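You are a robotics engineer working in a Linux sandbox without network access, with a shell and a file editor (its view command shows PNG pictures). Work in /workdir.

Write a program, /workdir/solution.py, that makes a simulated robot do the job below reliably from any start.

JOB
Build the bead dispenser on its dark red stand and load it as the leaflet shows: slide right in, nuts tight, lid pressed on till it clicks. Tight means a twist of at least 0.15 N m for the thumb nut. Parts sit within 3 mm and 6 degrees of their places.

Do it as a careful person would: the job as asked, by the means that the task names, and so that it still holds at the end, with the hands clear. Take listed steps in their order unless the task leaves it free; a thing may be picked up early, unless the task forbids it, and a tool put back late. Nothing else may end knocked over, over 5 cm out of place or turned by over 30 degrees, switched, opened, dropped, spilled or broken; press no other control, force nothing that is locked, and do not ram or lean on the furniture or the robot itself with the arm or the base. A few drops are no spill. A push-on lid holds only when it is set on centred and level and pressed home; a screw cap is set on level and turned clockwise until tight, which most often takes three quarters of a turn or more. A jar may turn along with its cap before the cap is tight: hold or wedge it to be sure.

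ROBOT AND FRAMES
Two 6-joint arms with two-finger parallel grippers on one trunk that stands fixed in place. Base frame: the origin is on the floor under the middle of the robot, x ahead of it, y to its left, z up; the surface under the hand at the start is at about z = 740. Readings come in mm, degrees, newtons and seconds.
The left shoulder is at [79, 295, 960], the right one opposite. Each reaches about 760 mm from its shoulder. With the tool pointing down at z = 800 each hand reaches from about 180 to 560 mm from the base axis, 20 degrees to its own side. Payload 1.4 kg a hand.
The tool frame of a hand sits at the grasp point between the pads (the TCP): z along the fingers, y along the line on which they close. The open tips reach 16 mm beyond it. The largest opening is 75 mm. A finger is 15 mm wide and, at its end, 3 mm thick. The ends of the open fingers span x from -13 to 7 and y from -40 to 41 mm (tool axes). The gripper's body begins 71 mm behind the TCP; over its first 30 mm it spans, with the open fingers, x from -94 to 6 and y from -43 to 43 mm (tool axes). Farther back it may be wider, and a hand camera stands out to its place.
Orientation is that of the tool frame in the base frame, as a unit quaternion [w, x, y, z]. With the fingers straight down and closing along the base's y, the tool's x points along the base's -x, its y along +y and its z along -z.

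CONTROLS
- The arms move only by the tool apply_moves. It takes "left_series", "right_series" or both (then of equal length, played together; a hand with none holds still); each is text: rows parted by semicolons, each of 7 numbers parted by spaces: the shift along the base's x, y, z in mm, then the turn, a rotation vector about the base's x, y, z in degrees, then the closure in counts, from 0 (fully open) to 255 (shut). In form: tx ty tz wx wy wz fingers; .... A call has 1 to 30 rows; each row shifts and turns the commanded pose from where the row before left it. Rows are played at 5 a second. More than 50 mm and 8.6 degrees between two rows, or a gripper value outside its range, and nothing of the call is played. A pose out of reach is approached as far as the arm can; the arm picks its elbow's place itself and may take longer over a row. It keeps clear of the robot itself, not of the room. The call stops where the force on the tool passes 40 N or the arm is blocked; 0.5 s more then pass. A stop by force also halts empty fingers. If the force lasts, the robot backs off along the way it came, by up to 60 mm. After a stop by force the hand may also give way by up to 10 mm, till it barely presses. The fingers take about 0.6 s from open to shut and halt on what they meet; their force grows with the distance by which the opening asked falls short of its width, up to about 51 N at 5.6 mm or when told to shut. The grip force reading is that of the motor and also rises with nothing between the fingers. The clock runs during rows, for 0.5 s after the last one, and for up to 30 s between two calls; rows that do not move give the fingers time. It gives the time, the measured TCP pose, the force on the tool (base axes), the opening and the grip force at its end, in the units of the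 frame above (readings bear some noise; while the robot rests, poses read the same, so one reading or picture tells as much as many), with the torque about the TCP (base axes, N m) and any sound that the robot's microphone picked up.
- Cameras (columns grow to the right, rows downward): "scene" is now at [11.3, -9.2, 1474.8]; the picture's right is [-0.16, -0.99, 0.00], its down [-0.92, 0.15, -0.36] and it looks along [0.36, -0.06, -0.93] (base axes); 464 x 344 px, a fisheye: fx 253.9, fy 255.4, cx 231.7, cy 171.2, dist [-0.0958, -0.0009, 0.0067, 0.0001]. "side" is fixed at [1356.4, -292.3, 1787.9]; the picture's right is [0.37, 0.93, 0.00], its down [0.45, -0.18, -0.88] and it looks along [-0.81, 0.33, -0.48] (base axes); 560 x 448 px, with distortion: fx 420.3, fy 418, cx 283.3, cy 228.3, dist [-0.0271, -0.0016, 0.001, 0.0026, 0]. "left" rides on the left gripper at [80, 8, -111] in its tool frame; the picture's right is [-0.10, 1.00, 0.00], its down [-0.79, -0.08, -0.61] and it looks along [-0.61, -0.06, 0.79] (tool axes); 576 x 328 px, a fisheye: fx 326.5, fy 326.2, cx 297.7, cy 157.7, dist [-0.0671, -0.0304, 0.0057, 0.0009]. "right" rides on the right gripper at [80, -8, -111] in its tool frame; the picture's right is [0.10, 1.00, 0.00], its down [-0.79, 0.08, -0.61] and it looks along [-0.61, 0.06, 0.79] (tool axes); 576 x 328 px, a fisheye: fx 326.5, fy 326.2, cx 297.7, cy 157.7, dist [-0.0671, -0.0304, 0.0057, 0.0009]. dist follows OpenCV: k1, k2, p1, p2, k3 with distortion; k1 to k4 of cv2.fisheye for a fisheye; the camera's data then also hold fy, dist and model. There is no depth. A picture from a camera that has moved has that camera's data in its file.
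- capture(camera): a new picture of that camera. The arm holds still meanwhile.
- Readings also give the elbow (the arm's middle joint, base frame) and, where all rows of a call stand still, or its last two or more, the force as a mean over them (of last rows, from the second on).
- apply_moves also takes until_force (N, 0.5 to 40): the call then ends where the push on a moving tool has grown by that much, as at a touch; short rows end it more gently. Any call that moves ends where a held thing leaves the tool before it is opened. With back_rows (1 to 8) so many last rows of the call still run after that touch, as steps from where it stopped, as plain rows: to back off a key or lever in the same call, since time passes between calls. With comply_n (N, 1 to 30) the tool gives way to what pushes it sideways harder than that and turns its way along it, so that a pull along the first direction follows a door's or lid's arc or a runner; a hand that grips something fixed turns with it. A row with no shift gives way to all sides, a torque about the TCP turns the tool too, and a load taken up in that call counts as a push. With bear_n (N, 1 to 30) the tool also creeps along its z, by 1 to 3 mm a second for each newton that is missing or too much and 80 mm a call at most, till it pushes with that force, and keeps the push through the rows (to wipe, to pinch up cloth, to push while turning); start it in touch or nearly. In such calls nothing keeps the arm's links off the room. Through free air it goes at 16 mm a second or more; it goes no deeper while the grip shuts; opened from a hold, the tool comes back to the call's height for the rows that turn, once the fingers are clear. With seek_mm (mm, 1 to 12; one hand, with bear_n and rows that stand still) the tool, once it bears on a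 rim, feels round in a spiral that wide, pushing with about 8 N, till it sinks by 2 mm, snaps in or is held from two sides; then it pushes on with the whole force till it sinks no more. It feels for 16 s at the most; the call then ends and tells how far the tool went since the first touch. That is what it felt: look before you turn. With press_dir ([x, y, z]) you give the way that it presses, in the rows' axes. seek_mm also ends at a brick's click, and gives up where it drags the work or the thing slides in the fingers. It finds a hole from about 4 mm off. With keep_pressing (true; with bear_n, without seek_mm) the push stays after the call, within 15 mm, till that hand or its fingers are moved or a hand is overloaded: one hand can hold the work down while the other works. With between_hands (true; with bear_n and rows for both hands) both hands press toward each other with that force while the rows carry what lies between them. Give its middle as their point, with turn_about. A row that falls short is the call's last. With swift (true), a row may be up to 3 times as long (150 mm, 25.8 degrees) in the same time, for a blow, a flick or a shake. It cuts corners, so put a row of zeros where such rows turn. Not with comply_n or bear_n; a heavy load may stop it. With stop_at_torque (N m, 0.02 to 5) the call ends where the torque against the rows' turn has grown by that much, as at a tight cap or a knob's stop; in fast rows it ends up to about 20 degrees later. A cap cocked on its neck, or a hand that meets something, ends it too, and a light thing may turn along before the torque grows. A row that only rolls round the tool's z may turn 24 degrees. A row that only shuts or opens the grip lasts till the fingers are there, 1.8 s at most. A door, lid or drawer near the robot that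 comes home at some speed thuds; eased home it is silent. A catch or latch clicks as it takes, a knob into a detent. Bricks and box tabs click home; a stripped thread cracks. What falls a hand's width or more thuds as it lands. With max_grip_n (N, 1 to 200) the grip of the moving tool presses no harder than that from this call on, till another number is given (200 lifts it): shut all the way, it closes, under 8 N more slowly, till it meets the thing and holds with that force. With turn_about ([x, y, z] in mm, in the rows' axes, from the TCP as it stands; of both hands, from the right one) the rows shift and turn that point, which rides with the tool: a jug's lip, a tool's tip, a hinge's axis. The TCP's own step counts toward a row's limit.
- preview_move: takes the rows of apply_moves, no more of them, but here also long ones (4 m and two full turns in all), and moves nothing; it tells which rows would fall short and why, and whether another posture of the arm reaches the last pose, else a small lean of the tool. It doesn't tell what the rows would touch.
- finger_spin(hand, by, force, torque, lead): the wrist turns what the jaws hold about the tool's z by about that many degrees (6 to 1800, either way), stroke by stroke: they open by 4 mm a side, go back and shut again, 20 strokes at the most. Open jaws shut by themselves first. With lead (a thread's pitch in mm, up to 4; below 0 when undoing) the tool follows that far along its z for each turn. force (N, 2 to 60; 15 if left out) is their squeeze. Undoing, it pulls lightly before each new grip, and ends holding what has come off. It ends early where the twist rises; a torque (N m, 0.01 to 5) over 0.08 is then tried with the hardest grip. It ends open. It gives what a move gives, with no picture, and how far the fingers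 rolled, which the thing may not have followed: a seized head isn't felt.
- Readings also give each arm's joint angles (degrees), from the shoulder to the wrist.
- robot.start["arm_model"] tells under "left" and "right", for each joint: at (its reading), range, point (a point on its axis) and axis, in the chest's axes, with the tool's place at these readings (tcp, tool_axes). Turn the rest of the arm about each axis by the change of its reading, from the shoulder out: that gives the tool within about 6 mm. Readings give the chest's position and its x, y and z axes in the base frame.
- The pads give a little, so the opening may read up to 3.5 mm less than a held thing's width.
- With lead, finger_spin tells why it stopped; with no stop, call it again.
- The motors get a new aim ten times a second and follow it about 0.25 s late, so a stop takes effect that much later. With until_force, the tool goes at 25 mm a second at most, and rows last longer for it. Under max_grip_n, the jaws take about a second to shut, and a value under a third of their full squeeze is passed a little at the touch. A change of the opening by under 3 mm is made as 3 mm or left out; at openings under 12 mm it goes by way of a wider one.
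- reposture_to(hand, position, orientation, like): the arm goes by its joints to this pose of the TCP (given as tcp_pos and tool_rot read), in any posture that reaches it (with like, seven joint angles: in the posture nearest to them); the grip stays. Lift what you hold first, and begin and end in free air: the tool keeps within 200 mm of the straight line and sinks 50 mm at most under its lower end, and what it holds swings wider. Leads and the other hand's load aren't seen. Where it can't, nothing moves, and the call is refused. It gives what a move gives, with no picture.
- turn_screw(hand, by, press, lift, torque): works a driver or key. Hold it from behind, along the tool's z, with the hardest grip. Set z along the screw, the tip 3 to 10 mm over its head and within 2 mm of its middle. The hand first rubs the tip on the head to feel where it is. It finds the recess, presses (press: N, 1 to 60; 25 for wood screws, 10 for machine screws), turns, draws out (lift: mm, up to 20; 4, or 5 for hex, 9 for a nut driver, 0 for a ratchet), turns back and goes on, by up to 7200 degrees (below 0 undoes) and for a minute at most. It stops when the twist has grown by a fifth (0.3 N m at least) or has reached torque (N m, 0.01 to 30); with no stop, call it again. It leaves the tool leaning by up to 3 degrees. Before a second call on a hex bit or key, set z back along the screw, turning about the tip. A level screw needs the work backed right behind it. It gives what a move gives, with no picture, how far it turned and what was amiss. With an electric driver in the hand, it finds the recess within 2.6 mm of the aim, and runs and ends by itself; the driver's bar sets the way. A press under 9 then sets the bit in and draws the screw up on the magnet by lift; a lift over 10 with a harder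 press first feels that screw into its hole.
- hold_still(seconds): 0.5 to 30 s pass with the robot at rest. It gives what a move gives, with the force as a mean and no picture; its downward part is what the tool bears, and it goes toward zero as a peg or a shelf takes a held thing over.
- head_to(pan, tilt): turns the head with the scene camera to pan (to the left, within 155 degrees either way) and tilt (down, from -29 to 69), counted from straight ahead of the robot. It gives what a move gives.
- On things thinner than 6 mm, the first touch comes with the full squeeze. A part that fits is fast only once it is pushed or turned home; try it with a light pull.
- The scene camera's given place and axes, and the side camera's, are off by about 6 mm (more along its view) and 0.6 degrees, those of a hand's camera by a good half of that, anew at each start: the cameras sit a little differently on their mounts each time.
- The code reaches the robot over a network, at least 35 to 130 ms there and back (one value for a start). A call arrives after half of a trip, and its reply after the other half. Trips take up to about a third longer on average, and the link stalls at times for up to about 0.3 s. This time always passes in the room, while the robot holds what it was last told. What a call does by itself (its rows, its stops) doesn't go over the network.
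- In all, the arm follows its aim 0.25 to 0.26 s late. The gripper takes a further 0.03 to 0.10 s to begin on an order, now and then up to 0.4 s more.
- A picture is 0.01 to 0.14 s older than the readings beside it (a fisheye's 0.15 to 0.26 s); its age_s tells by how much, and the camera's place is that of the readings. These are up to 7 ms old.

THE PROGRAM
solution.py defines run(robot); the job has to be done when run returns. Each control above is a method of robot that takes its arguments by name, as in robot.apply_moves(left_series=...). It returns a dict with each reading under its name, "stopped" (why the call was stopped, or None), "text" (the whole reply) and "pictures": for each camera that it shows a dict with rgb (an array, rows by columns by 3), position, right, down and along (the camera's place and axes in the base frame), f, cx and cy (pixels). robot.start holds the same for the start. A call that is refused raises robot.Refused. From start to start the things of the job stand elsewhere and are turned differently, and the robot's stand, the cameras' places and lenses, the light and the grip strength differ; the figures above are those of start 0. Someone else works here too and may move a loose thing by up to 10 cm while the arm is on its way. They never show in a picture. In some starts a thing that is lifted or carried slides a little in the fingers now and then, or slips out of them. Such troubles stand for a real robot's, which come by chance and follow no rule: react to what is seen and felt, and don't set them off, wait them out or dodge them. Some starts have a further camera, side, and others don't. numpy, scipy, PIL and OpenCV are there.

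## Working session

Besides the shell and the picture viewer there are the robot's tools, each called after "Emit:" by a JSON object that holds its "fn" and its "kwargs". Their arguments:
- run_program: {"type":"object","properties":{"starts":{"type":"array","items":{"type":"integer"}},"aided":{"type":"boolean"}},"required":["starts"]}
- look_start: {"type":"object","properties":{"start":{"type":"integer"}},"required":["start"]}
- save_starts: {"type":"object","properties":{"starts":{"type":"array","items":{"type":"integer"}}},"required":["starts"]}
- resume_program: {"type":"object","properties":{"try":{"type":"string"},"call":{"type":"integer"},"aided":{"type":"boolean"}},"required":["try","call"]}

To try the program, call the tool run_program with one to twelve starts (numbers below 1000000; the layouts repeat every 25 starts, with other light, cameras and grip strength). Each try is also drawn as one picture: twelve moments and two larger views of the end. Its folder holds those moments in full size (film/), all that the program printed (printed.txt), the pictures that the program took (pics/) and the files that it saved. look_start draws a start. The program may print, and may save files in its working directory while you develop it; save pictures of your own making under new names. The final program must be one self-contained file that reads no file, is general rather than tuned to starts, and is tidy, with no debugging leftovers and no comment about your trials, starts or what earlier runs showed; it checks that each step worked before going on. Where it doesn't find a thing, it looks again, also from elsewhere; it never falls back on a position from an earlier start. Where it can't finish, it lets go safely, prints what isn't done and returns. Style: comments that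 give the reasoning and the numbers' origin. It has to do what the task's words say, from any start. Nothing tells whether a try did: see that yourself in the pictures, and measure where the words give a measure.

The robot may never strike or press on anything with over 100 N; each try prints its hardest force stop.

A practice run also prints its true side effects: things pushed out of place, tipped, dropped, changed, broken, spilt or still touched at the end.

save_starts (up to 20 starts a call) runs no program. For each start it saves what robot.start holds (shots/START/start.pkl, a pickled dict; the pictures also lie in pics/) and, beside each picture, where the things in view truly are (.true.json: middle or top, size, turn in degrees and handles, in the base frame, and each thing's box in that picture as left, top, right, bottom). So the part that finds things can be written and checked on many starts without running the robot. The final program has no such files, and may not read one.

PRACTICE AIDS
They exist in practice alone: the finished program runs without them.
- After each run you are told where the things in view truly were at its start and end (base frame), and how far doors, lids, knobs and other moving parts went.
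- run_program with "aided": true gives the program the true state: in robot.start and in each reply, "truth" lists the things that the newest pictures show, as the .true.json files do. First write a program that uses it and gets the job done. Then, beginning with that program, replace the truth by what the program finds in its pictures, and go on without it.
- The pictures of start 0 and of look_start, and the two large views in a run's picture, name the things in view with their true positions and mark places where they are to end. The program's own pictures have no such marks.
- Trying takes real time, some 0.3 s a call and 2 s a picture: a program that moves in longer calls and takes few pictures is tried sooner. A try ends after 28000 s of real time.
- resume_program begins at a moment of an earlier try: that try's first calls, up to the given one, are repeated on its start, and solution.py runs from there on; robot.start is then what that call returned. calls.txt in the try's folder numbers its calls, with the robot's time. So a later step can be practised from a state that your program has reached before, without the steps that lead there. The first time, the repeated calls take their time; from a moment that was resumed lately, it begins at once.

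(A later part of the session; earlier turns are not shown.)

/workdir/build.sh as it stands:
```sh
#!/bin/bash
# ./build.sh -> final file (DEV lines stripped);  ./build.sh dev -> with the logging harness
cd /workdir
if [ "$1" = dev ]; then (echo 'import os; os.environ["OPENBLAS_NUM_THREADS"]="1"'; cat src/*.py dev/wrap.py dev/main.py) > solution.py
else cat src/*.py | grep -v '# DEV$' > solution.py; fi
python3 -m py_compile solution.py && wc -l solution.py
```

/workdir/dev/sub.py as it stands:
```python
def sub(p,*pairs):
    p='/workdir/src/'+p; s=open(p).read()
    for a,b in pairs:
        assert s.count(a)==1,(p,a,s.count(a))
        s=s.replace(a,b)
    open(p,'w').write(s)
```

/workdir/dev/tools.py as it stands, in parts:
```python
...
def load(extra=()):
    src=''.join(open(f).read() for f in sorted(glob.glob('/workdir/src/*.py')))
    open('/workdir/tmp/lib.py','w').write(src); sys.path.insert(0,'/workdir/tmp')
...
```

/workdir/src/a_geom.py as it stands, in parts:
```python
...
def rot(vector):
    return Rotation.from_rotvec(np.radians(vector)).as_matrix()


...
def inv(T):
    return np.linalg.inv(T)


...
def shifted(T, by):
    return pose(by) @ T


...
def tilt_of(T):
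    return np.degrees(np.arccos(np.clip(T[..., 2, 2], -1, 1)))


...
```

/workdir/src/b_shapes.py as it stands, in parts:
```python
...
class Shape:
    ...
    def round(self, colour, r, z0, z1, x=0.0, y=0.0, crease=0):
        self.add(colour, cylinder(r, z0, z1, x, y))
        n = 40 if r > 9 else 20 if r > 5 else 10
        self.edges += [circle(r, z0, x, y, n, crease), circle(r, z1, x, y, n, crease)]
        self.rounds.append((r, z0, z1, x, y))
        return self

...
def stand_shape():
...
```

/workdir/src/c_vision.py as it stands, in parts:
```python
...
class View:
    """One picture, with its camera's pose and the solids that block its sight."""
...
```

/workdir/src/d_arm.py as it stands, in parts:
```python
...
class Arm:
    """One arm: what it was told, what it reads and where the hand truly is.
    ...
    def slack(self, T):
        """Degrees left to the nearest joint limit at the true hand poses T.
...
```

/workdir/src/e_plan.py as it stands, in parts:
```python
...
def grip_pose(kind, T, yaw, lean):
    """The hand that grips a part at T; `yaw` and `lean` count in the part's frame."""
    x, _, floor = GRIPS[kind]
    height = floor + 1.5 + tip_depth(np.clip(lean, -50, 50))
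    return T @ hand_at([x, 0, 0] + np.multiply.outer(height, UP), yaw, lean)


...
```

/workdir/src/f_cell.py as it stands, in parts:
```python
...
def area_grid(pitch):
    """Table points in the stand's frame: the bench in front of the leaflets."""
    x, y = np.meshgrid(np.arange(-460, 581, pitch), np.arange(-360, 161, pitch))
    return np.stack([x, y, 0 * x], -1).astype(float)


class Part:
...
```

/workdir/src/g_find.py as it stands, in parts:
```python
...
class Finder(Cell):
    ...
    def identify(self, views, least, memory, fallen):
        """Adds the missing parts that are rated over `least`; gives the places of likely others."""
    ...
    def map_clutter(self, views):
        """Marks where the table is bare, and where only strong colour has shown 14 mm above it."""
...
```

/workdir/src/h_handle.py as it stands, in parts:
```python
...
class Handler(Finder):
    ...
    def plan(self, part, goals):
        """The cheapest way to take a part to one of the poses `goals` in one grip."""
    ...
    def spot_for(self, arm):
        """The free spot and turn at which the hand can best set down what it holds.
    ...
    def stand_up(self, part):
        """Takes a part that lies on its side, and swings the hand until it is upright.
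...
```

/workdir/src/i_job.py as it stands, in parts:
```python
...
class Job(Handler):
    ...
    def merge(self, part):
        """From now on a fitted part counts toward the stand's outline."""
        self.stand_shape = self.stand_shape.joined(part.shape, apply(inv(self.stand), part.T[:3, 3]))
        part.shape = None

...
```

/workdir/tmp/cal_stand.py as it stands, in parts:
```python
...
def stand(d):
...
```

```bash
cd /workdir; cat src/i_job.py; cat dev/main.py dev/wrap.py dev/refind.py dev/drops.py
```

```text
# -------------------------------------------------------------------- the job

class Guesses:
    """Where a hole may truly be, counted from where the pictures put it.

    They are off by about 2 mm along the line of sight and by 0.7 mm across it;
    one time in four, when little of the stand shows, by 2.5 mm to any side.
    """

    def __init__(self, arm, place):
        random, sight = np.random.default_rng(0), place[:3, 3] - (arm.hand @ arm.mount)[:3, 3]
        self.spots = random.normal(0, 0.7, (2000, 3)) + np.outer(random.normal(0, 2, 2000), sight / norm(sight))
        self.spots[::4, :2] += random.normal(0, 2.5, (500, 2))
        self.odds, self.heights, self.last = np.ones(2000), [], np.zeros(3)

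    @property
    def level(self):
        """The height of the rim."""
        return max(self.heights, default=0.0)

    def missed(self, at, on_top=False):
        """A part sent to the last guess has come to rest at `at`, so the hole is over a
        millimetre from both. If it rests flat `on_top`, its height also tells the error
        along the line of sight."""
        for spot, kept in ((at, 0.25), (self.last, 0.7)):
            self.odds *= np.maximum(kept, ramp(norm(self.spots[:, :2] - spot[:2]), 0.4, 1.5))
        self.heights += [at[2]] * bool(on_top)

    def best(self):
        odds = self.odds
        if self.heights:
            odds = odds * (0.05 + np.exp(-0.5 * ((self.spots[:, 2] - self.level) / 0.5) ** 2))
        near = np.exp(-0.5 * (norm(self.spots[:400, None, :2] - self.spots[:, :2]) / 0.8) ** 2)
        self.last = self.spots[(near @ odds).argmax()] * [1, 1, 0]
        return self.last


class Job(Handler):

    def prepare(self):
        """Finds the stand, calibrates both arms on it and finds the parts."""
        for arm in self.arms.values():
            self.park(arm)
        best = Fit(None)
        for pan, tilt in ((0, 55), (-30, 55), (30, 55), (0, 42), (-50, 45), (50, 45)):
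            self.robot.head_to(pan=pan, tilt=tilt)
            time.sleep(0.3)
            picture = self.robot.capture(camera="scene")["pictures"]["scene"]
            best = max(best, self.find_stand(View(picture, camera_pose(picture))), key=lambda fit: fit.score)
            print("stand", best.score, None if best.T is None else (best.T[:3, 3], yaw_of(best.T)))  # DEV
            if best.score > 0.6:
                break
        if best.score < 0.3:
            raise Stuck("can't find the stand")
        self.stand = upright([*best.T[:2, 3], TABLE], yaw_of(best.T))
        for arm in self.arms.values():
            if not any(self.calibrate(arm) for _ in range(2)):
                raise Stuck(f"the {arm.side} camera can't make out the stand")
            print(arm.side, "mount", difference(arm.mount, arm.nominal), "off", arm.errors)  # DEV
        self.search()

    def clear_place(self, kind, goal):
        """Sets aside what lies in a part's place, such as a bead in the ring."""
        for part in [p for p in self.parts if not p.done and p.kind not in (kind, "rest")]:
            if part.T[2, 3] > goal[2, 3] - 10 and norm(part.T[:2, 3] - goal[:2, 3]) < (GRIPS[kind][1] + GRIPS[part.kind][1]) / 2 + 6:
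                plan = self.plan_aside(part, [self.on_stand(0, 0, TUBE_TOP)])
                if not plan.arm:
                    raise Stuck(f"the {part.kind} is in the way")
                self.set_aside(part, plan)

    def insert(self, arm, goal, entry, depth, lever=0.0):
        """Gets the held part, which hovers there, past the rim `entry` mm above its place.

        It is lined up and sent `depth` mm farther. The arm gives, so if it lands
        on the rim it just stays there. It is then circled a little, and if that
        doesn't help, lifted and tried again where the hole now most likely is.
        """
        rim = shifted(goal, entry * UP)
        guesses, aim = Guesses(arm, rim), rim
        for _ in range(10):
            self.line_up(arm, shifted(aim, 5 * UP), lever)
            low = self.lower(arm, shifted(aim, -depth * UP))
            for circled in (False, True):
                if circled:
                    turns = np.arange(1, 15) * np.pi / 3.5
                    arm.go(*[nudged(low, [r * np.cos(t), r * np.sin(t), 0, 0, 0, (lever > 0) * np.sin(1.5 * t)]) @ inv(arm.grasp)
                             for r, t in zip(np.linspace(1, 2.5, 14), turns)], low @ inv(arm.grasp))
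                    self.lower(arm, shifted(aim, -depth * UP))
                self.check_grasp(arm, self.look(arm))
                at = difference(arm.held.T, rim)[:3]
                if lever:
                    at[2] = apply(arm.held.T, arm.held.balls()[:, :3] * [1, 1, 0])[:, 2].max() - rim[2, 3]
                print("  PECK", difference(aim, rim)[:2], circled, "at", at, arm.reply[arm.side + "_force"], self.true_error(arm.held))  # DEV
                # In the hole a part gets at least 4 mm lower than on the rim.
                if at[2] < guesses.level - 2.7 and norm(at[:2]) < 4:
                    return
                guesses.missed(at, arm.held.kind == "nut" and norm(at[:2]) < 4)
            aim = shifted(rim, guesses.best())
            arm.bias[:] = 0
            self.carry(arm, shifted(arm.held.T, (6 - at[2]) * UP))
        raise Lost(self.put_back(arm), "it didn't go in, and needs a new grip")

    def confirm(self, arm, part, place, within=2.5):
        """Whether a part shows in its place, from where the hand is or from other sides."""
        for turn in (None, 35, -35, 0):
            if turn is not None:
                self.look_at(arm, place[:3, 3], turn)
            doubt = [2, 2, 1, 2, 2, 0.01 if part.kind in ROUND else 2]
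            fit = self.look(arm).fit(part.shape, place, doubt, self.others(part), 5.5)
            error = difference(fit.T, place)
            print("  left", part.kind, round(fit.score, 2), fit.count, error, self.true_error(Part(part.kind, fit.T)))  # DEV
            if fit.score > 0.35 and fit.count >= 15 and norm(error[:3]) < within and norm(error[3:]) < 4.5:
                return True
        return False

    def leave(self, arm, place):
        """Lets go. Gives the part if it stays in its place, else notes where it is."""
        part = arm.held
        self.let_go(arm)
        if self.confirm(arm, part, place):
            part.T, part.done = place, True
            return part
        doubt = [6, 6, 6, 8, 8, 0.01 if part.kind in ROUND else 6]
        fit = arm.view.fit_around(part.shape, place, doubt, (-8, 0, 8), self.others(part), 8)
        if fit.score < 0.5:
            raise Lost(part, "it didn't stay in its place")
        part.T = fit.T
        return None

    def look_at(self, arm, point, turn, ways=((230, 50), (280, 42), (340, 35), (420, 30))):
        """Takes the hand to where it sees a point, at one of the distances and elevations `ways`."""
        spots = (self.viewpoint(arm, point, d, e, turn * share) for share in (1, 0.5, 0) for d, e in ways)
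        spot = next((T for T in spots if T is not None), None)
        return spot is not None and self.travel(arm, spot)

    def merge(self, part):
        """From now on a fitted part counts toward the stand's outline."""
        self.stand_shape = self.stand_shape.joined(part.shape, apply(inv(self.stand), part.T[:3, 3]))
        part.shape = None

    def fit_slide(self):
        # It is lowered in 5 mm short of the channel's end, and pushed 5 mm past it.
        arm, goal = self.fetch("slide", [self.on_stand(SLIDE_HOME + 5, 0, CHANNEL_FLOOR)])
        self.bring(arm, shifted(goal, 27 * UP))
        self.insert(arm, goal, BLOCK_TOP - CHANNEL_FLOOR, 7, lever=60)
        self.carry(arm, goal)
        for x in (-5, -2.5):
            self.carry(arm, self.on_stand(SLIDE_HOME + x, 0, CHANNEL_FLOOR))
        part = self.leave(arm, self.on_stand(SLIDE_HOME, 0, CHANNEL_FLOOR))
        if part:
            self.merge(part)
        return part

    def fit_cover(self):
        arm, goal = self.fetch("cover", [self.on_stand(0, 0, BLOCK_TOP, yaw) for yaw in (0, 180)])
        self.bring(arm, shifted(goal, 21 * UP))
        self.insert(arm, goal, STUD_TOP - BLOCK_TOP, 7, lever=53)
        self.carry(arm, shifted(goal, -2 * UP))
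        part = self.leave(arm, goal)
        if part:
            self.merge(part)
        return part

    def fit_nut(self, stud):
        """Sets a nut on a stud, where it sinks freely by 5 mm, and screws it down."""
        place = self.on_stand(*stud, COVER_TOP)
        arm, goal = self.fetch("nut", [place])
        self.bring(arm, shifted(goal, 15 * UP))
        self.insert(arm, goal, STUD_TOP - COVER_TOP, 8)
        self.carry(arm, shifted(goal, (NUT_STARTED - 2) * UP))
        nut = self.leave(arm, shifted(place, NUT_STARTED * UP))
        if nut:
            nut.T = place
            if not any(self.tighten(nut) for _ in range(3)):
                raise Stuck("a nut doesn't get tight")
            self.merge(nut)
        return nut

    def stroke_range(self, nut):
        """The arm and lean that can swing farthest about a nut, and the ends of that swing."""
        best = (-np.inf,)
        for arm in self.arms.values():
            cost = grip_costs(arm, "nut", nut.T, self.obstacles(nut), spare=5)
            for lean in LEANS[LEANS >= 0]:
                free = np.tile(cost[:, LEANS == lean].ravel() - lean / 10 < 4, 2)
                for i, yaw in enumerate(YAWS):
                    n = np.argmin(np.r_[free[i:i + 25], False])
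                    if n > 4 and n - lean / 8 > best[0]:
                        best = n - lean / 8, arm, lean, yaw, YAWS[i] + 5 * (n - 1)
        if len(best) == 1:
            raise Stuck("no hand can turn the nut")
        return best[1:]

    def tighten(self, nut):
        """Turns a nut clockwise, stroke by stroke, until it resists with over 0.2 N m.

        The hand leans, so it swings about the stud instead of rolling its wrist.
        A free nut reads only the joints' friction, about 0.07 N m. On a seated
        one the pads slip over the knurl, and the twist swings between next to
        nothing and 0.4 to 0.7 N m. So near the end of the thread, which takes 6
        turns, it is read every 6 degrees, and three high readings mean tight.
        """
        arm, lean, low, high = self.stroke_range(nut)
        print("TIGHTEN", arm.side, lean, low, high)  # DEV

        def at(yaw, above):
            return shifted(grip_pose("nut", nut.T, yaw, lean), above * UP)

        def twist_felt():
            return arm.reply[arm.side + "_ft_torque"][2]

        yaw, turns, free, hard, wary = (low + high) / 2, 0.0, [0.1], 0, True
        arm.closure = closure_for(32)
        self.sight(arm, at(yaw, 35))
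        self.follow(arm, at(yaw, 30))
        self.look(arm)
        arm.go(at(yaw, 3))
        self.look(arm)
        while hard < 3 and turns < 10:
            arm.go(*[at(a, 2) for a in np.linspace(yaw, high, 5)], step=36)
            arm.resync(0.4)
            arm.jaws(0, max_grip_n=200)
            if arm.opening < 15:
                break
            hard, limit = 0, np.median(free) + 0.21
            if wary or turns > 5.7:
                for yaw in np.arange(high - 6, low - 1, -6):
                    arm.go(at(yaw, 1), step=15)
                    hard += twist_felt() > limit
                    print("     tq", yaw, twist_felt(), arm.opening)  # DEV
                    if hard == 3 or arm.opening < 15:
                        break
                wary = hard > 0
            else:
                stopped = arm.go(*[at(a, 1) for a in np.linspace(high, low, 5)], step=28, stop_at_torque=0.3)
                yaw = low + wrap(yaw_of(arm.hand @ inv(at(low, 0))))
                wary = bool(stopped) or twist_felt() > limit - 0.08
                free += [twist_felt()] * (not wary)
            turns += max(high - yaw, 20) / 360
            print("  turn", round(high - yaw), round(turns, 1), hard, arm.opening, arm.reply[arm.side + "_ft_torque"], arm.reply[arm.side + "_force"], (arm.reply["stopped"] or "")[:60])  # DEV
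            arm.jaws(32)
        arm.jaws(32)
        arm.go(at(yaw, HOVER))
        # Should it resist early, a picture has to show that it is down on the cover.
        return hard == 3 and (turns > 5.5 or self.confirm(arm, nut, nut.T))

    def fit_cup(self):
        place = self.on_stand(*RING, BOARD_TOP)
        self.clear_place("cup", place)
        arm, goal = self.fetch("cup", [place])
        # The fingertips have to stay above the ring.
        hand = inv(arm.grasp)
        if hand[2, 3] - tip_depth(180 - tilt_of(hand)) < RING_TOP - BOARD_TOP - 0.5:
            raise Lost(self.put_back(arm), "it rode up in the fingers, and needs a new grip")
        # On its way down it passes within a millimetre of the chute's lip, 26 mm up.
        outward = -0.8 * self.stand[:3, 1]
        self.bring(arm, shifted(goal, 30 * UP))
        self.line_up(arm, shifted(goal, 30 * UP + outward))
        self.carry(arm, shifted(goal, 12 * UP + outward))
        self.insert(arm, goal, RING_TOP - BOARD_TOP, 8)
        return self.leave(arm, goal)

    def fit_tube(self):
        arm, goal = self.fetch("tube", [self.on_stand(0, 0, COVER_TOP)])
        self.bring(arm, shifted(goal, 20 * UP))
        self.insert(arm, goal, SOCKET_TOP - COVER_TOP, 7)
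        self.lower(arm, shifted(goal, -3 * UP))
        return self.leave(arm, goal)

    @property
    def tube(self):
        return next(part for part in self.parts if part.kind == "tube")

    def over_tube(self, arm, goal):
        """Brings the held part above `goal`, and gives that pose set right by the
        tube's mouth: the tube has a degree or two of play in its socket."""
        self.bring(arm, shifted(goal, 10 * UP))
        tube, mouth = self.tube, [0, 0, TUBE_TOP - COVER_TOP]
        fit = arm.view.fit(tube.shape, tube.T, [0.8, 0.8, 0.7, 0.8, 0.8, 0.01], self.others(tube), 5.5)
        print("  mouth", round(fit.score, 2), fit.count, apply(fit.T, mouth) - apply(tube.T, mouth))  # DEV
        return shifted(goal, apply(fit.T, mouth) - apply(tube.T, mouth)) if fit.score > 0.3 else goal

    def load_bead(self):
        arm, goal = self.fetch("bead", [self.on_stand(0, 0, TUBE_TOP + 2)])
        # Opening fingers would catch the tube's rim, so their tips stay 6 mm above it.
        hand = goal @ inv(arm.grasp)
        tips = hand[2, 3] - tip_depth(180 - tilt_of(hand)) - TABLE - TUBE_TOP
        goal = self.over_tube(arm, shifted(goal, max(0, 6 - tips) * UP))
        bead = arm.held
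        try:
            self.line_up(arm, goal)
            self.let_go(arm)
        except Lost:
            # The mouth is 5 mm wider than a bead all round, so one that slips here falls in.
            if norm(bead.T[:2, 3] - goal[:2, 3]) > 5:
                raise
        bead.T, bead.done, bead.shape = self.on_stand(0, 0, CHANNEL_FLOOR), True, None
        if not self.confirm(arm, self.tube, self.tube.T, 4):
            raise Stuck("the tube is no longer in its socket")
        return bead

    def count_beads(self):
        """Checks that the tube holds all three beads, and loads any that went astray."""
        if self.third_bead_shows():
            return True
        counted = next(part for part in self.parts if part.kind == "bead" and part.done)
        self.parts.remove(counted)
        try:
            self.search([self.stand[:3, 3]], strict=True)
        except Stuck:
            print("The top bead doesn't show in the tube, but none lies about either.")
            self.parts.append(counted)
            return True
        self.attempt(self.load_bead)
        return False

    def third_bead_shows(self):
        """Whether the pile of beads reaches above the socket, which takes all three.

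        From 15 degrees above, the purple cover isn't in the background. The milky
        wall pales the bead, so its colour is compared with that higher up.
        """
        top = apply(self.stand, [0, 0, CHANNEL_FLOOR + 5 * BEAD + 3])
        for turn, arm in itertools.product((0, 35, -35), sorted(self.arms.values(), key=lambda a: radius(a.side, top))):
            if self.look_at(arm, top, turn, ((240, 15), (300, 15), (380, 15))):
                view = self.look(arm)
                bead, empty = (view.at(view.looks[PURPLE], top + circle(3, z, n=8)[:, :3]).mean() for z in (0, 30))
                print("  PILE", arm.side, turn, round(bead, 2), round(empty, 2))  # DEV
                if bead > empty + 0.3:
                    return True
        return False

    def fit_lid(self):
        """Presses the lid on until it clicks, which takes about 13 N."""
        arm, goal = self.fetch("lid", [self.on_stand(0, 0, LID_HOME)])
        goal = self.over_tube(arm, goal)
        guesses, aim = Guesses(arm, goal), goal
        for _ in range(10):
            self.line_up(arm, shifted(aim, 11 * UP))
            self.lower(arm, shifted(aim, -2 * UP))
            # On the tube's rim it stays 5.8 mm up; over it, it sinks to the catch.
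            at = difference(arm.hand @ arm.grasp, goal)[:3]
            print("  PECK", difference(aim, goal)[:2], "at", at, self.true_error(arm.held))  # DEV
            if at[2] < 4.5 and "snap" not in arm.reply["text"]:
                self.lower(arm, shifted(aim, -36 * UP), 32)
            if "snap" in arm.reply["text"]:
                lid = arm.held
                self.let_go(arm)
                if not self.confirm(arm, lid, goal, 4):
                    raise Stuck("the lid clicked, but doesn't show on the tube")
                return lid
            guesses.missed(at)
            aim = shifted(goal, guesses.best())
            arm.bias[:] = 0
        raise Lost(self.put_back(arm), "it didn't click, and needs a new grip")

    def attempt(self, step):
        """Repeats a step until it has worked; a lost part is searched for first."""
        for _ in range(6):
            try:
                if step():
                    return
            except Lost as trouble:
                print("Looking again for the", trouble)
                self.look_again(trouble.part)
        raise Stuck("it went wrong six times")

    def withdraw(self):
        """Sets down what a hand still holds, and parks both hands."""
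        moves = [functools.partial(self.put_back, arm) for arm in self.arms.values() if arm.held]
        for move in moves + [functools.partial(self.park, arm) for arm in self.arms.values()]:
            try:
                move()
            except (Lost, Stuck, self.robot.Refused) as trouble:
                print(f"Trouble while withdrawing ({trouble}).")


def run(robot):
    job = Job(robot)
    steps = [("slide", job.fit_slide), ("cover", job.fit_cover)]
    steps += [(f"nut {n}", functools.partial(job.fit_nut, stud)) for n, stud in enumerate(STUDS, 1)]
    steps += [("catch cup", job.fit_cup), ("tube", job.fit_tube)]
    steps += [(f"bead {n}", job.load_bead) for n in (1, 2, 3)]
    steps += [("count of the beads", job.count_beads), ("lid", job.fit_lid)]
    try:
        job.prepare()
        while steps:
            print("STEP", steps[0][0], job.arms["left"].reply["clock"])  # DEV
            job.attempt(steps[0][1])
            steps.pop(0)
        print("Done: the dispenser is built and loaded.")
    except (Stuck, robot.Refused, np.linalg.LinAlgError) as trouble:
        print(f"Stopped ({trouble}). Not done:", ", ".join(name for name, _ in steps))
    job.withdraw()

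KIND={'dispenser slide':'slide','dispenser cover':'cover','dispenser tube':'tube','catch cup':'cup','gumball bead':'bead','thumb nut':'nut','dispenser lid':'lid','bead rest':'rest'}
HH={'nut':7,'tube':41,'lid':6.5,'cup':9.3,'cover':10.4,'slide':18.5,'bead':9.7}
def _true_error(c,part):
    """believed minus true in the stand frame (needs the stand's true place from tmp/true_stands.json), then true tilt"""
    R=c.robot
    if not R.truth: return ''
    import json
    TS=json.load(open('/workdir/tmp/true_stands.json'))
    t=min(TS,key=lambda t:norm(np.subtract(t[:2],c.stand[:2,3])))
    if norm(np.subtract(t[:2],c.stand[:2,3]))>22: return ''
    S=upright([*t[:2],TABLE],t[2]); P=apply(inv(c.stand)@part.T,[0,0,HH[part.kind]])
    L=[(P-apply(inv(S),t['centre']),t['tilt']) for t in R.truth if KIND.get(t['name'])==part.kind]
    if not L: return ''
    e,tilt=min(L,key=lambda e:norm(e[0])); return f'TRUE {e.round(1)} tilt {tilt}'
Handler.true_error=_true_error
_run=run
def run(robot):
    import contextlib,sys
    cv2.setNumThreads(1)
    if type(robot).__name__!='Fake':
        import resource; resource.setrlimit(resource.RLIMIT_DATA,(1500<<20,1500<<20))
    if type(robot).__name__!='Fake' and robot.start['clock']>0:
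        pics={k:robot.capture(camera=k)['pictures'][k] for k in SIDE}
        class P:
            def __getattr__(s,n,r=robot): return getattr(r,n)
        start=dict(robot.hold_still(seconds=.5),pictures=pics); robot=P(); robot.start=start
    R=Logged(robot)
    import builtins
    globals()['print']=lambda *a,**k: builtins.print(*a,f'#{len(R.log)-1}',**k)
    with open('out.txt','w',buffering=1) as f, contextlib.redirect_stdout(sys.stdout if type(robot).__name__=='Fake' else f):
        try: _run(R)
        except Exception: traceback.print_exc(file=sys.stdout)
        print('cpu',time.process_time())
    R.save()


# ---- dev harness
import pickle, os, time, traceback
np.set_printoptions(precision=2,suppress=True,linewidth=170)
class Logged:
    def __init__(s,robot,replay=None):
        s._r=robot; s.Refused=robot.Refused; s.start=robot.start; s.log=[('start',{},s._pack(robot.start))]; s.truth=robot.start.get('truth')
    def _pack(s,r):
        r=dict(r)
        if 'pictures' in r:
            r['pictures']={k:dict(p,rgb=cv2.imencode('.png',p['rgb'])[1].tobytes()) for k,p in r['pictures'].items()}
        return r
    def __getattr__(s,name):
        def call(**kw):
            try: r=getattr(s._r,name)(**kw)
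            except s.Refused as e:
                s.log.append((name,kw,('refused',str(e)))); print('REFUSED',name,e); raise
            s.log.append((name,kw,s._pack(r)))
            if 'truth' in r: s.truth=r['truth']
            return r
        return call
    def note(s,k,v): s.log.append(('note',k,v))
    def save(s): pickle.dump(s.log,open('log.pkl','wb'))
"""refind.py RUN kind nviews.. : old run's last search, re-rated with the current code."""
import sys,time; sys.path.insert(0,'/workdir/dev')
from replay import *
from hook import hooked
run=os.path.abspath(sys.argv[1]); V=[]
m=types.ModuleType('sol'); exec(compile(open(run+'/solution.py').read(),'sol','exec'),m.__dict__)
fake=Fake(pickle.load(open(run+'/log.pkl','rb'))); m.time=types.SimpleNamespace(sleep=lambda t:0,process_time=lambda:0)
J=[None]; init=m.View.__init__
def i2(s,p,*a,**k): init(s,p,*a,**k); s.picture=p
m.View.__init__=i2
ident=m.Finder.identify
def id2(s,views,*a): J[0]=s; V[:]=views; return ident(s,views,*a)
m.Finder.identify=id2; os.chdir('/tmp')
try:
    with contextlib.redirect_stdout(io.StringIO()): m.run(fake)
except End as e: print(e)
j=J[0]
pickle.dump(dict(stand=j.stand,parts=[(p.kind,p.T,p.done,p.shape is None) for p in j.parts],views=[(v.picture,v.T,v.hand,v.opening) for v in V]),open('/workdir/tmp/search_'+os.path.basename(run)+'.pkl','wb'))

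def _drops(robot):
    job=Job(robot); job.prepare(); rng=np.random.default_rng(int(job.stand[0,3]*1000))
    S=job.on_stand
    goals={'slide':(S(SLIDE_HOME+5,0,CHANNEL_FLOOR),37),'cover':(S(0,0,BLOCK_TOP),31),'nut':(S(*STUDS[0],COVER_TOP),25),'cup':(S(*RING,BOARD_TOP),40),
           'tube':(S(0,0,COVER_TOP),30),'bead':(S(0,0,TUBE_TOP+2),20),'lid':(S(0,0,LID_HOME),20)}
    for kind in ('bead','nut','lid','bead','nut','cup','bead','tube','slide','cover'):
        try:
            arm,goal=job.fetch(kind,[goals[kind][0]]); part=arm.held
            path=route(arm,arm.hand,shifted(goal,goals[kind][1]*UP)@inv(arm.grasp),job.balls(arm),job.obstacles())
            n=len(path); chosen=sorted({1,2,*range(4,n-3,3),n-3,n-2,n-1}&set(range(n)))
            aims=[arm.aim]
            for T in path[chosen]: aims+=between(arm.side,aims[-1],arm.unbiased(T),40)
            aims=aims[1:31]; k=rng.integers(0,max(1,len(aims)-3)); aims=aims[:k+3]; rows=[]
            for i,aim in enumerate(aims):
                step=difference(aim@inv(PINCH),arm.aim@inv(PINCH)); arm.aim=aim
                rows.append(' '.join(f'{v:.3f}' for v in step)+f' {255 if i<k else closure_for(GRIPS[kind][1]+12)}')
            r=robot.apply_moves(**{arm.side+'_series':'; '.join(rows)}); arm.take(r); arm.closure=closure_for(GRIPS[kind][1]+12)
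            arm.unhand(); job.parts.remove(part); robot.hold_still(seconds=4); job.park(arm); robot.capture(camera='scene'); r=robot.hold_still(seconds=.5)
            at=(aims[k]@inv(PINCH))[:3,3]
            print('DROP',kind,k,n,at.round(),[(t['centre'],t['tilt']) for t in r['truth'] if KIND.get(t['name'])==kind])
        except (Lost,Stuck) as e:
            print('skip',kind,e)
            if isinstance(e,Lost):
                job.parts.remove(e.part)
_run=_drops
```

```bash
cd /workdir; cat > dev/search_test.py <<'EOF'
import sys,types,pickle,time,glob
import os; os.environ["OPENBLAS_NUM_THREADS"]="1"
src=''.join(open(f).read() for f in sorted(glob.glob('/workdir/src/*.py')))
m=types.ModuleType('sol'); exec(compile(src,'sol','exec'),m.__dict__)
import numpy as np, cv2
np.set_printoptions(precision=2,suppress=True,linewidth=170)
d=pickle.load(open(sys.argv[1],'rb'))
f=m.Finder.__new__(m.Finder); f.stand=d['stand']; f.stand_shape=m.stand_shape(); f.parts=[]; f.arms={}
drop=sys.argv[2].split(',') if len(sys.argv)>2 else []
for k,T,done,merged in d['parts']:
    if k in drop: continue
    p=m.Part(k,T); p.done=done; f.parts.append(p)
    if merged and k!='bead': m.Job.merge(f,p)
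    elif merged: p.shape=None
print([(p.kind,p.T[:3,3].round(),p.done) for p in f.parts]); print('stand',f.stand[:3,3],len(d['views']))
views=[m.View(*v) for v in d['views']]; mem={}
for n in (2,4,6,8,10,14,20,24):
    if n>len(views): break
    t=time.process_time(); print('views',n)
    f.identify(views[:n],0.45 if n<14 else .33 if n<20 else .25,mem,True); print('  cpu',round(time.process_time()-t,1))
    if not any(map(f.missing,m.TOPS)): break
print([(p.kind,p.T[:3,3].round(),p.T[:3,2]) for p in f.parts if not p.done])
pickle.dump([(p.kind,p.T) for p in f.parts],open('/workdir/tmp/found.pkl','wb'))
EOF
python3 dev/search_test.py tmp/search_020_start11.pkl; python3 dev/search_test.py tmp/search_022_start4.pkl nut,tube,slide
```

```text
[('cover', array([515., 192., 822.]), True), ('slide', array([515., 175., 800.]), True), ('rest', array([444.,   2., 737.]), False), ('lid', array([554.,  12., 740.]), False), ('cup', array([439., 159., 744.]), True), ('bead', array([496., -49., 740.]), False), ('bead', array([380.,   3., 740.]), False), ('bead', array([534.,  36., 740.]), False), ('nut', array([543., 147., 828.]), True), ('nut', array([487., 237., 828.]), True)]
stand [514.87 192.23 740.  ] 24
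views 2
  cand tube [(np.float64(0.31), array([431., 182., 758.]), 81), (np.float64(0.3), array([457., 153., 750.]), 89), (np.float64(0.23), array([431.,  14., 754.]), 85)]
  cpu 1.4
views 4
  cand tube [(np.float64(0.75), array([453.,  73., 764.]), 79), (np.float64(0.36), array([446., 154., 762.]), 81), (np.float64(0.31), array([431., 182., 758.]), 81)]
  cpu 1.4
[('rest', array([444.,   2., 737.]), array([0., 0., 1.])), ('lid', array([554.,  12., 740.]), array([0., 0., 1.])), ('bead', array([496., -49., 740.]), array([0., 0., 1.])), ('bead', array([380.,   3., 740.]), array([0., 0., 1.])), ('bead', array([534.,  36., 740.]), array([0., 0., 1.])), ('tube', array([453.,  73., 764.]), array([-0.17,  0.97,  0.19]))]
[('rest', array([ 335., -324.,  740.]), False), ('lid', array([ 522., -379.,  740.]), False), ('cup', array([522., -89., 740.]), False), ('bead', array([ 357., -336.,  753.]), False), ('bead', array([ 298., -287.,  740.]), False), ('bead', array([ 523., -121.,  740.]), False), ('cover', array([ 613., -322.,  739.]), False)]
stand [ 528.02 -273.38  740.  ] 24
views 2
  cand slide [(np.float64(0.7), array([ 555., -248.,  822.]), 1), (np.float64(0.39), array([ 581., -224.,  821.]), 2), (np.float64(0.29), array([ 444., -234.,  819.]), 7)]
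  cand nut [(np.float64(0.5), array([ 386., -211.,  751.]), 88), (np.float64(0.43), array([ 373., -225.,  754.]), 93), (np.float64(0.36), array([ 384., -223.,  745.]), 49)]
  cand tube [(np.float64(0.2), array([ 135., -170.,  756.]), 85), (np.float64(0.19), array([ 445., -242.,  742.]), 0), (np.float64(0.19), array([ 308., -280.,  754.]), 88)]
  cpu 4.0
views 4
  cand nut [(np.float64(0.45), array([ 373., -225.,  754.]), 93), (np.float64(0.27), array([ 369., -211.,  746.]), 53), (np.float64(0.24), array([ 359., -284.,  750.]), 88)]
  cand tube [(np.float64(0.25), array([ 445., -412.,  756.]), 89), (np.float64(0.24), array([ 529., -414.,  753.]), 89), (np.float64(0.18), array([ 308., -280.,  754.]), 88)]
  cpu 4.9
views 6
  cand nut [(np.float64(0.45), array([ 373., -225.,  754.]), 93), (np.float64(0.39), array([ 128., -646.,  748.]), 69), (np.float64(0.24), array([ 383., -205.,  754.]), 77)]
  cand tube [(np.float64(0.29), array([ 445., -413.,  756.]), 88), (np.float64(0.28), array([ 529., -414.,  753.]), 89), (np.float64(0.21), array([ 108., -583.,  752.]), 88)]
  cpu 5.4
views 8
  cand nut [(np.float64(0.45), array([ 373., -225.,  754.]), 93), (np.float64(0.39), array([ 128., -646.,  748.]), 69), (np.float64(0.25), array([ 297., -352.,  748.]), 90)]
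  cand tube [(np.float64(0.37), array([ 557., -419.,  758.]), 96), (np.float64(0.27), array([ 529., -414.,  753.]), 89), (np.float64(0.24), array([ 142., -203.,  757.]), 87)]
  cpu 4.8
views 10
  cand nut [(np.float64(0.71), array([ 619., -281.,  740.]), 0), (np.float64(0.44), array([ 373., -225.,  754.]), 93), (np.float64(0.41), array([ 128., -646.,  748.]), 69)]
  cand tube [(np.float64(0.35), array([ 557., -419.,  758.]), 96), (np.float64(0.27), array([ 529., -414.,  753.]), 89), (np.float64(0.25), array([ 142., -295.,  756.]), 86)]
  cpu 9.0
views 14
  cand tube [(np.float64(0.35), array([ 557., -419.,  758.]), 96), (np.float64(0.32), array([ 534., -413.,  752.]), 76), (np.float64(0.3), array([ 452., -210.,  750.]), 82)]
  cpu 3.9
[('rest', array([ 335., -324.,  740.]), array([0., 0., 1.])), ('lid', array([ 522., -379.,  740.]), array([0., 0., 1.])), ('cup', array([522., -89., 740.]), array([0., 0., 1.])), ('bead', array([ 357., -336.,  753.]), array([0., 0., 1.])), ('bead', array([ 298., -287.,  740.]), array([0., 0., 1.])), ('bead', array([ 523., -121.,  740.]), array([0., 0., 1.])), ('cover', array([ 613., -322.,  739.]), array([0., 0., 1.])), ('slide', array([ 555., -248.,  822.]), array([0., 0., 1.])), ('nut', array([ 386., -211.,  751.]), array([-0.69, -0.73,  0.03])), ('nut', array([ 619., -281.,  740.]), array([0., 0., 1.])), ('tube', array([ 557., -419.,  758.]), array([-0.98,  0.14, -0.11]))]
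```

```bash
cd /workdir; python3 dev/search_test.py tmp/search_023_start6.pkl nut,tube
```

```text
[('cover', array([614., 368., 741.]), False), ('slide', array([484., 381., 740.]), False), ('rest', array([497., -59., 738.]), False), ('lid', array([564., -59., 740.]), False), ('cup', array([618., -73., 740.]), False), ('bead', array([408., -12., 740.]), False), ('bead', array([503.,  31., 740.]), False), ('bead', array([534., -58., 740.]), False)]
stand [567.72 119.36 740.  ] 24
views 2
  cand nut [(np.float64(0.2), array([480., 402., 750.]), 51), (np.float64(0.19), array([493., -50., 743.]), 53)]
  cand tube [(np.float64(0.17), array([484., -37., 753.]), 88), (np.float64(0.01), array([472., 392., 754.]), 90)]
  cpu 2.2
views 4
  cand nut [(np.float64(0.29), array([ 479., -109.,  749.]), 92), (np.float64(0.22), array([ 496., -110.,  749.]), 86), (np.float64(0.2), array([480., 402., 750.]), 51)]
  cand tube [(np.float64(0.42), array([607.,   8., 756.]), 86), (np.float64(0.3), array([672., 317., 759.]), 84), (np.float64(0.29), array([682., 393., 760.]), 81)]
  cpu 2.6
views 6
  cand nut [(np.float64(0.39), array([ 538., -408.,  754.]), 93), (np.float64(0.29), array([ 643., -359.,  736.]), 0), (np.float64(0.28), array([ 479., -109.,  749.]), 92)]
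  cand tube [(np.float64(0.56), array([617.,   7., 756.]), 86), (np.float64(0.31), array([629.,  23., 754.]), 86), (np.float64(0.28), array([682., 393., 760.]), 81)]
  cpu 4.1
views 8
  cand nut [(np.float64(0.39), array([ 538., -408.,  754.]), 93), (np.float64(0.26), array([ 549., -400.,  750.]), 93), (np.float64(0.22), array([ 596., -433.,  745.]), 56)]
  cpu 3.3
views 10
  cand nut [(np.float64(0.29), array([ 599., -439.,  747.]), 86), (np.float64(0.29), array([ 538., -408.,  754.]), 93), (np.float64(0.28), array([ 615., -450.,  748.]), 99)]
  cpu 4.0
views 14
  cand nut [(np.float64(0.36), array([ 595., -438.,  749.]), 88), (np.float64(0.32), array([ 612., -445.,  748.]), 94), (np.float64(0.22), array([ 639., -365.,  738.]), 0)]
  cpu 10.8
views 20
  cand nut [(np.float64(0.35), array([ 615., -447.,  750.]), 92), (np.float64(0.27), array([ 497., -407.,  744.]), 45), (np.float64(0.27), array([ 563., -361.,  737.]), 0)]
  cpu 15.2
[('cover', array([614., 368., 741.]), array([0., 0., 1.])), ('slide', array([484., 381., 740.]), array([0., 0., 1.])), ('rest', array([497., -59., 738.]), array([0., 0., 1.])), ('lid', array([564., -59., 740.]), array([0., 0., 1.])), ('cup', array([618., -73., 740.]), array([0., 0., 1.])), ('bead', array([408., -12., 740.]), array([0., 0., 1.])), ('bead', array([503.,  31., 740.]), array([0., 0., 1.])), ('bead', array([534., -58., 740.]), array([0., 0., 1.])), ('tube', array([617.,   7., 756.]), array([0.6 , 0.79, 0.08])), ('nut', array([ 595., -438.,  749.]), array([ 0.79, -0.61,  0.03])), ('nut', array([ 615., -447.,  750.]), array([-0.99,  0.14, -0.04]))]
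```

```bash
cd /workdir; sed -i '/^import inspect/d' /tmp/cmp.py; python3 /tmp/cmp.py; grep -n -A32 '^def grip_pose' runs/020_start0/solution.py
```

```text
919:def grip_pose(kind, T, yaw, lean):
920-    """The hand that grips a part at T; `yaw` counts from the part's own."""
921-    x, _, floor = GRIPS[kind]
922-    height = floor + 1.5 + tip_depth(lean)
923-    return hand_at(apply(T, [x, 0, 0]) + np.multiply.outer(height, UP), yaw_of(T) + yaw, lean)
924-
925-
926-def grip_costs(arm, kind, T, prisms, clutter=(), spare=7.0):
927-    """A cost for each of YAWS by LEANS; infinite where the hand can't get there.
928-
929-    The jaws are open by `spare` mm a side. Little lean, room at the joints and
930-    room around the hand all count in a grip's favour.
931-    """
932-    yaw, lean = ALL_GRIPS
933-    hands = grip_pose(kind, T, yaw, lean)
934-    room = np.minimum(arm.slack(hands), arm.slack(shifted(hands, HOVER * UP)))
935-    ok = room > 1
936-    near = [p for p in prisms if gaps(T[:3, 3], [p], table=False) < 240]
937-    balls = hand_balls(arm.side, GRIPS[kind][1] + 2 * spare)
938-    # The table is allowed for by the grip's height, so the fingertips don't count here.
939-    points = apply(hands[ok], balls[:, :3])
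940-    gap = np.minimum(gaps(points, near, table=False) - balls[:, 3], np.where(balls[:, 2] < -30,
941-                     points[..., 2] - TABLE - balls[:, 3], 99)).min(-1)
942-    cost = np.full(len(yaw), np.inf)
943-    low = balls[:, 2] > -35
944-    loose = (gaps(points[:, low], clutter, table=False) - balls[low, 3]).min(-1)
945-    cost[ok] = np.where(gap > 0.5, np.abs(lean[ok]) / 10 + (lean[ok] < 0) + 3 * ramp(room[ok], 12, 3.5) + 4 * ramp(gap, 8, 0)
946-                        + 30 * ramp(room[ok], 3.5, 1) + 4 * ramp(loose, 5, -3), np.inf)
947-    return cost.reshape(len(YAWS), len(LEANS))
948-
949-
950-# ------------------------------------------------------------- the workplace
951-Traceback (most recent call last):
  File "/tmp/cmp.py", line 12, in <module>
    r.append(m.grip_costs(a,kind,T,[m.prism(m.upright([600,200,740],20),half=(60,40),top=80)],[m.prism(m.upright([480,170,740]),corner=3,top=28)]))
             ~~~~~~~~~~~~^^^^^^^^^^^^^^^^^^^^^^^^^^^^^^^^^^^^^^^^^^^^^^^^^^^^^^^^^^^^^^^^^^^^^^^^^^^^^^^^^^^^^^^^^^^^^^^^^^^^^^^^^^^^^^^^^^^^^^^^^
  File "sol", line 936, in grip_costs
  File "sol", line 927, in grip_pose
  File "sol", line 156, in hand_at
  File "sol", line 34, in rot
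  File "scipy/spatial/transform/_rotation.pyx", line 1280, in scipy.spatial.transform._rotation.Rotation.from_rotvec
ValueError: Expected `rot_vec` to have shape (3,) or (N, 3), got (72, 16, 3)
```

```bash
cd /workdir; cat > /tmp/e.py <<'EOF'
from sub import sub
sub('a_geom.py',
('''    return Rotation.from_rotvec(np.radians(vector)).as_matrix()
''','''    flat = Rotation.from_rotvec(np.radians(vector).reshape(-1, 3)).as_matrix()
    return flat.reshape(np.shape(vector) + (3,))
'''))
EOF
cd dev; PYTHONPATH=. python3 /tmp/e.py; cd ..; python3 /tmp/cmp.py
```

```text
Traceback (most recent call last):
  File "/tmp/cmp.py", line 13, in <module>
    f=np.isfinite(r[0]); print(kind,yaw,f.sum(),np.isfinite(r[1]).sum(),np.abs(r[0][f&np.isfinite(r[1])]-r[1][f&np.isfinite(r[1])]).max())
                                                                        ~~~~~~~~~~~~~~~~~~~~~~~~~~~~~~~~~~~~~~~~~~~~~~~~~~~~~~~~~~~~~~~^^
ValueError: zero-size array to reduction operation maximum which has no identity
```

```bash
cd /workdir; sed -i 's/\.max())$/.max(initial=0))/; s/upright(\[520,150,740\]/upright([470,250,740]/' /tmp/cmp.py; python3 /tmp/cmp.py
```

```text
slide 0 298 298 8.537736562175269e-08
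slide 35 581 581 8.537736562175269e-08
nut 0 610 610 8.537736562175269e-08
nut 35 610 610 8.537736562175269e-08
tube 0 677 677 8.537736562175269e-08
tube 35 677 677 8.537736562175269e-08
lid 0 596 596 8.537736562175269e-08
lid 35 596 596 8.537736562175269e-08
cover 0 608 608 8.537736562175269e-08
cover 35 608 608 8.537736562175269e-08
```

```bash
cd /workdir; cat >> dev/search_test.py <<'EOF'
f.__class__=m.Job; f.failures=[]; f.bare=np.zeros(m.area_grid(8).size//3)
for s in m.SIDE:
    a=m.Arm.__new__(m.Arm); a.side=s; a.errors=np.zeros(9); a.held=None; a.opening=40; a.closure=255; a.mount=m.inv(d['views'][0][2])@d['views'][0][1]; f.arms[s]=a
f.map_clutter(views)
class E(Exception): pass
def take(part,plan):
    H=m.grip_pose(part.kind,part.T,plan.yaw,plan.lean)
    print('TAKE',part.kind,plan.arm.side,plan.cost,plan.yaw,plan.lean,'hand tilt',180-m.tilt_of(H),H[:3,3],'y',H[:3,1])
    a=plan.arm; a.held=part; a.grasp=m.inv(H)@part.T
    T=f.spot_for(a); H=T@m.inv(a.grasp); print('  spot',T[:3,3],m.tilt_of(T),'hand tilt',180-m.tilt_of(H),'slack',a.slack(H),a.slack(m.shifted(H,40*m.UP))); a.held=None
    raise E
f.take=take
for p in f.parts:
    if m.tilt_of(p.T)>30:
        try: f.stand_up(p)
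        except E: pass
        except m.Stuck as e: print(e)
EOF
python3 dev/search_test.py tmp/search_020_start11.pkl x 450,100,800 | tail -3; python3 dev/search_test.py tmp/search_022_start4.pkl nut,tube,slide 500,-300,800 | tail -5;  python3 dev/search_test.py tmp/search_023_start6.pkl tube 600,50,800 | tail -5
```

```text
[('rest', array([444.,   2., 737.]), array([0., 0., 1.])), ('lid', array([554.,  12., 740.]), array([0., 0., 1.])), ('bead', array([496., -49., 740.]), array([0., 0., 1.])), ('bead', array([380.,   3., 740.]), array([0., 0., 1.])), ('bead', array([534.,  36., 740.]), array([0., 0., 1.])), ('tube', array([453.,  73., 764.]), array([-0.17,  0.97,  0.19]))]
TAKE tube left 11.017121181724479 155 -15 hand tilt 65.51652981672375 [440.29 144.59 778.44] y [0.9  0.07 0.42]
  spot [314.76 156.86 740.  ] 0.0 hand tilt 15.0 slack 33.32600259747484 32.05852567159471
[('rest', array([ 335., -324.,  740.]), array([0., 0., 1.])), ('lid', array([ 522., -379.,  740.]), array([0., 0., 1.])), ('cup', array([522., -89., 740.]), array([0., 0., 1.])), ('bead', array([ 357., -336.,  753.]), array([0., 0., 1.])), ('bead', array([ 298., -287.,  740.]), array([0., 0., 1.])), ('bead', array([ 523., -121.,  740.]), array([0., 0., 1.])), ('cover', array([ 613., -322.,  739.]), array([0., 0., 1.])), ('slide', array([ 555., -248.,  822.]), array([0., 0., 1.])), ('nut', array([ 386., -211.,  751.]), array([-0.69, -0.73,  0.03])), ('nut', array([ 619., -281.,  740.]), array([0., 0., 1.])), ('tube', array([ 557., -419.,  758.]), array([-0.98,  0.14, -0.11]))]
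TAKE nut right 12.703034014570063 180 -45 hand tilt 43.117194497986304 [ 377.95 -219.34  751.78] y [-0.73  0.69  0.  ]
  spot [ 377.8  -129.45  755.33] 0.0 hand tilt 45.0 slack 21.307203220109425 21.557310976362647
TAKE tube right 14.910325225333644 180 -50 hand tilt 46.329062604455544 [ 483.94 -408.36  749.48] y [0.14 0.99 0.  ]
  spot [434.11  -4.88 740.  ] 0.0 hand tilt 50.0 slack 19.842441278023262 19.974900002303944
views 24
  cand nut [(np.float64(0.2), array([492., -99., 744.]), 59), (np.float64(0.17), array([ 637., -366.,  739.]), 0), (np.float64(0.14), array([ 495., -129.,  750.]), 0)]
  cpu 11.0
[('cover', array([614., 368., 741.]), array([0., 0., 1.])), ('slide', array([484., 381., 740.]), array([0., 0., 1.])), ('rest', array([497., -59., 738.]), array([0., 0., 1.])), ('lid', array([564., -59., 740.]), array([0., 0., 1.])), ('cup', array([618., -73., 740.]), array([0., 0., 1.])), ('bead', array([408., -12., 740.]), array([0., 0., 1.])), ('bead', array([503.,  31., 740.]), array([0., 0., 1.])), ('bead', array([534., -58., 740.]), array([0., 0., 1.])), ('nut', array([ 563., -361.,  737.]), array([0., 0., 1.])), ('tube', array([617.,   7., 756.]), array([0.6 , 0.79, 0.08]))]
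the tube lies on its side where no hand can take it
```

```bash
cd /workdir; ./build.sh dev
```

```text
2185 solution.py
```

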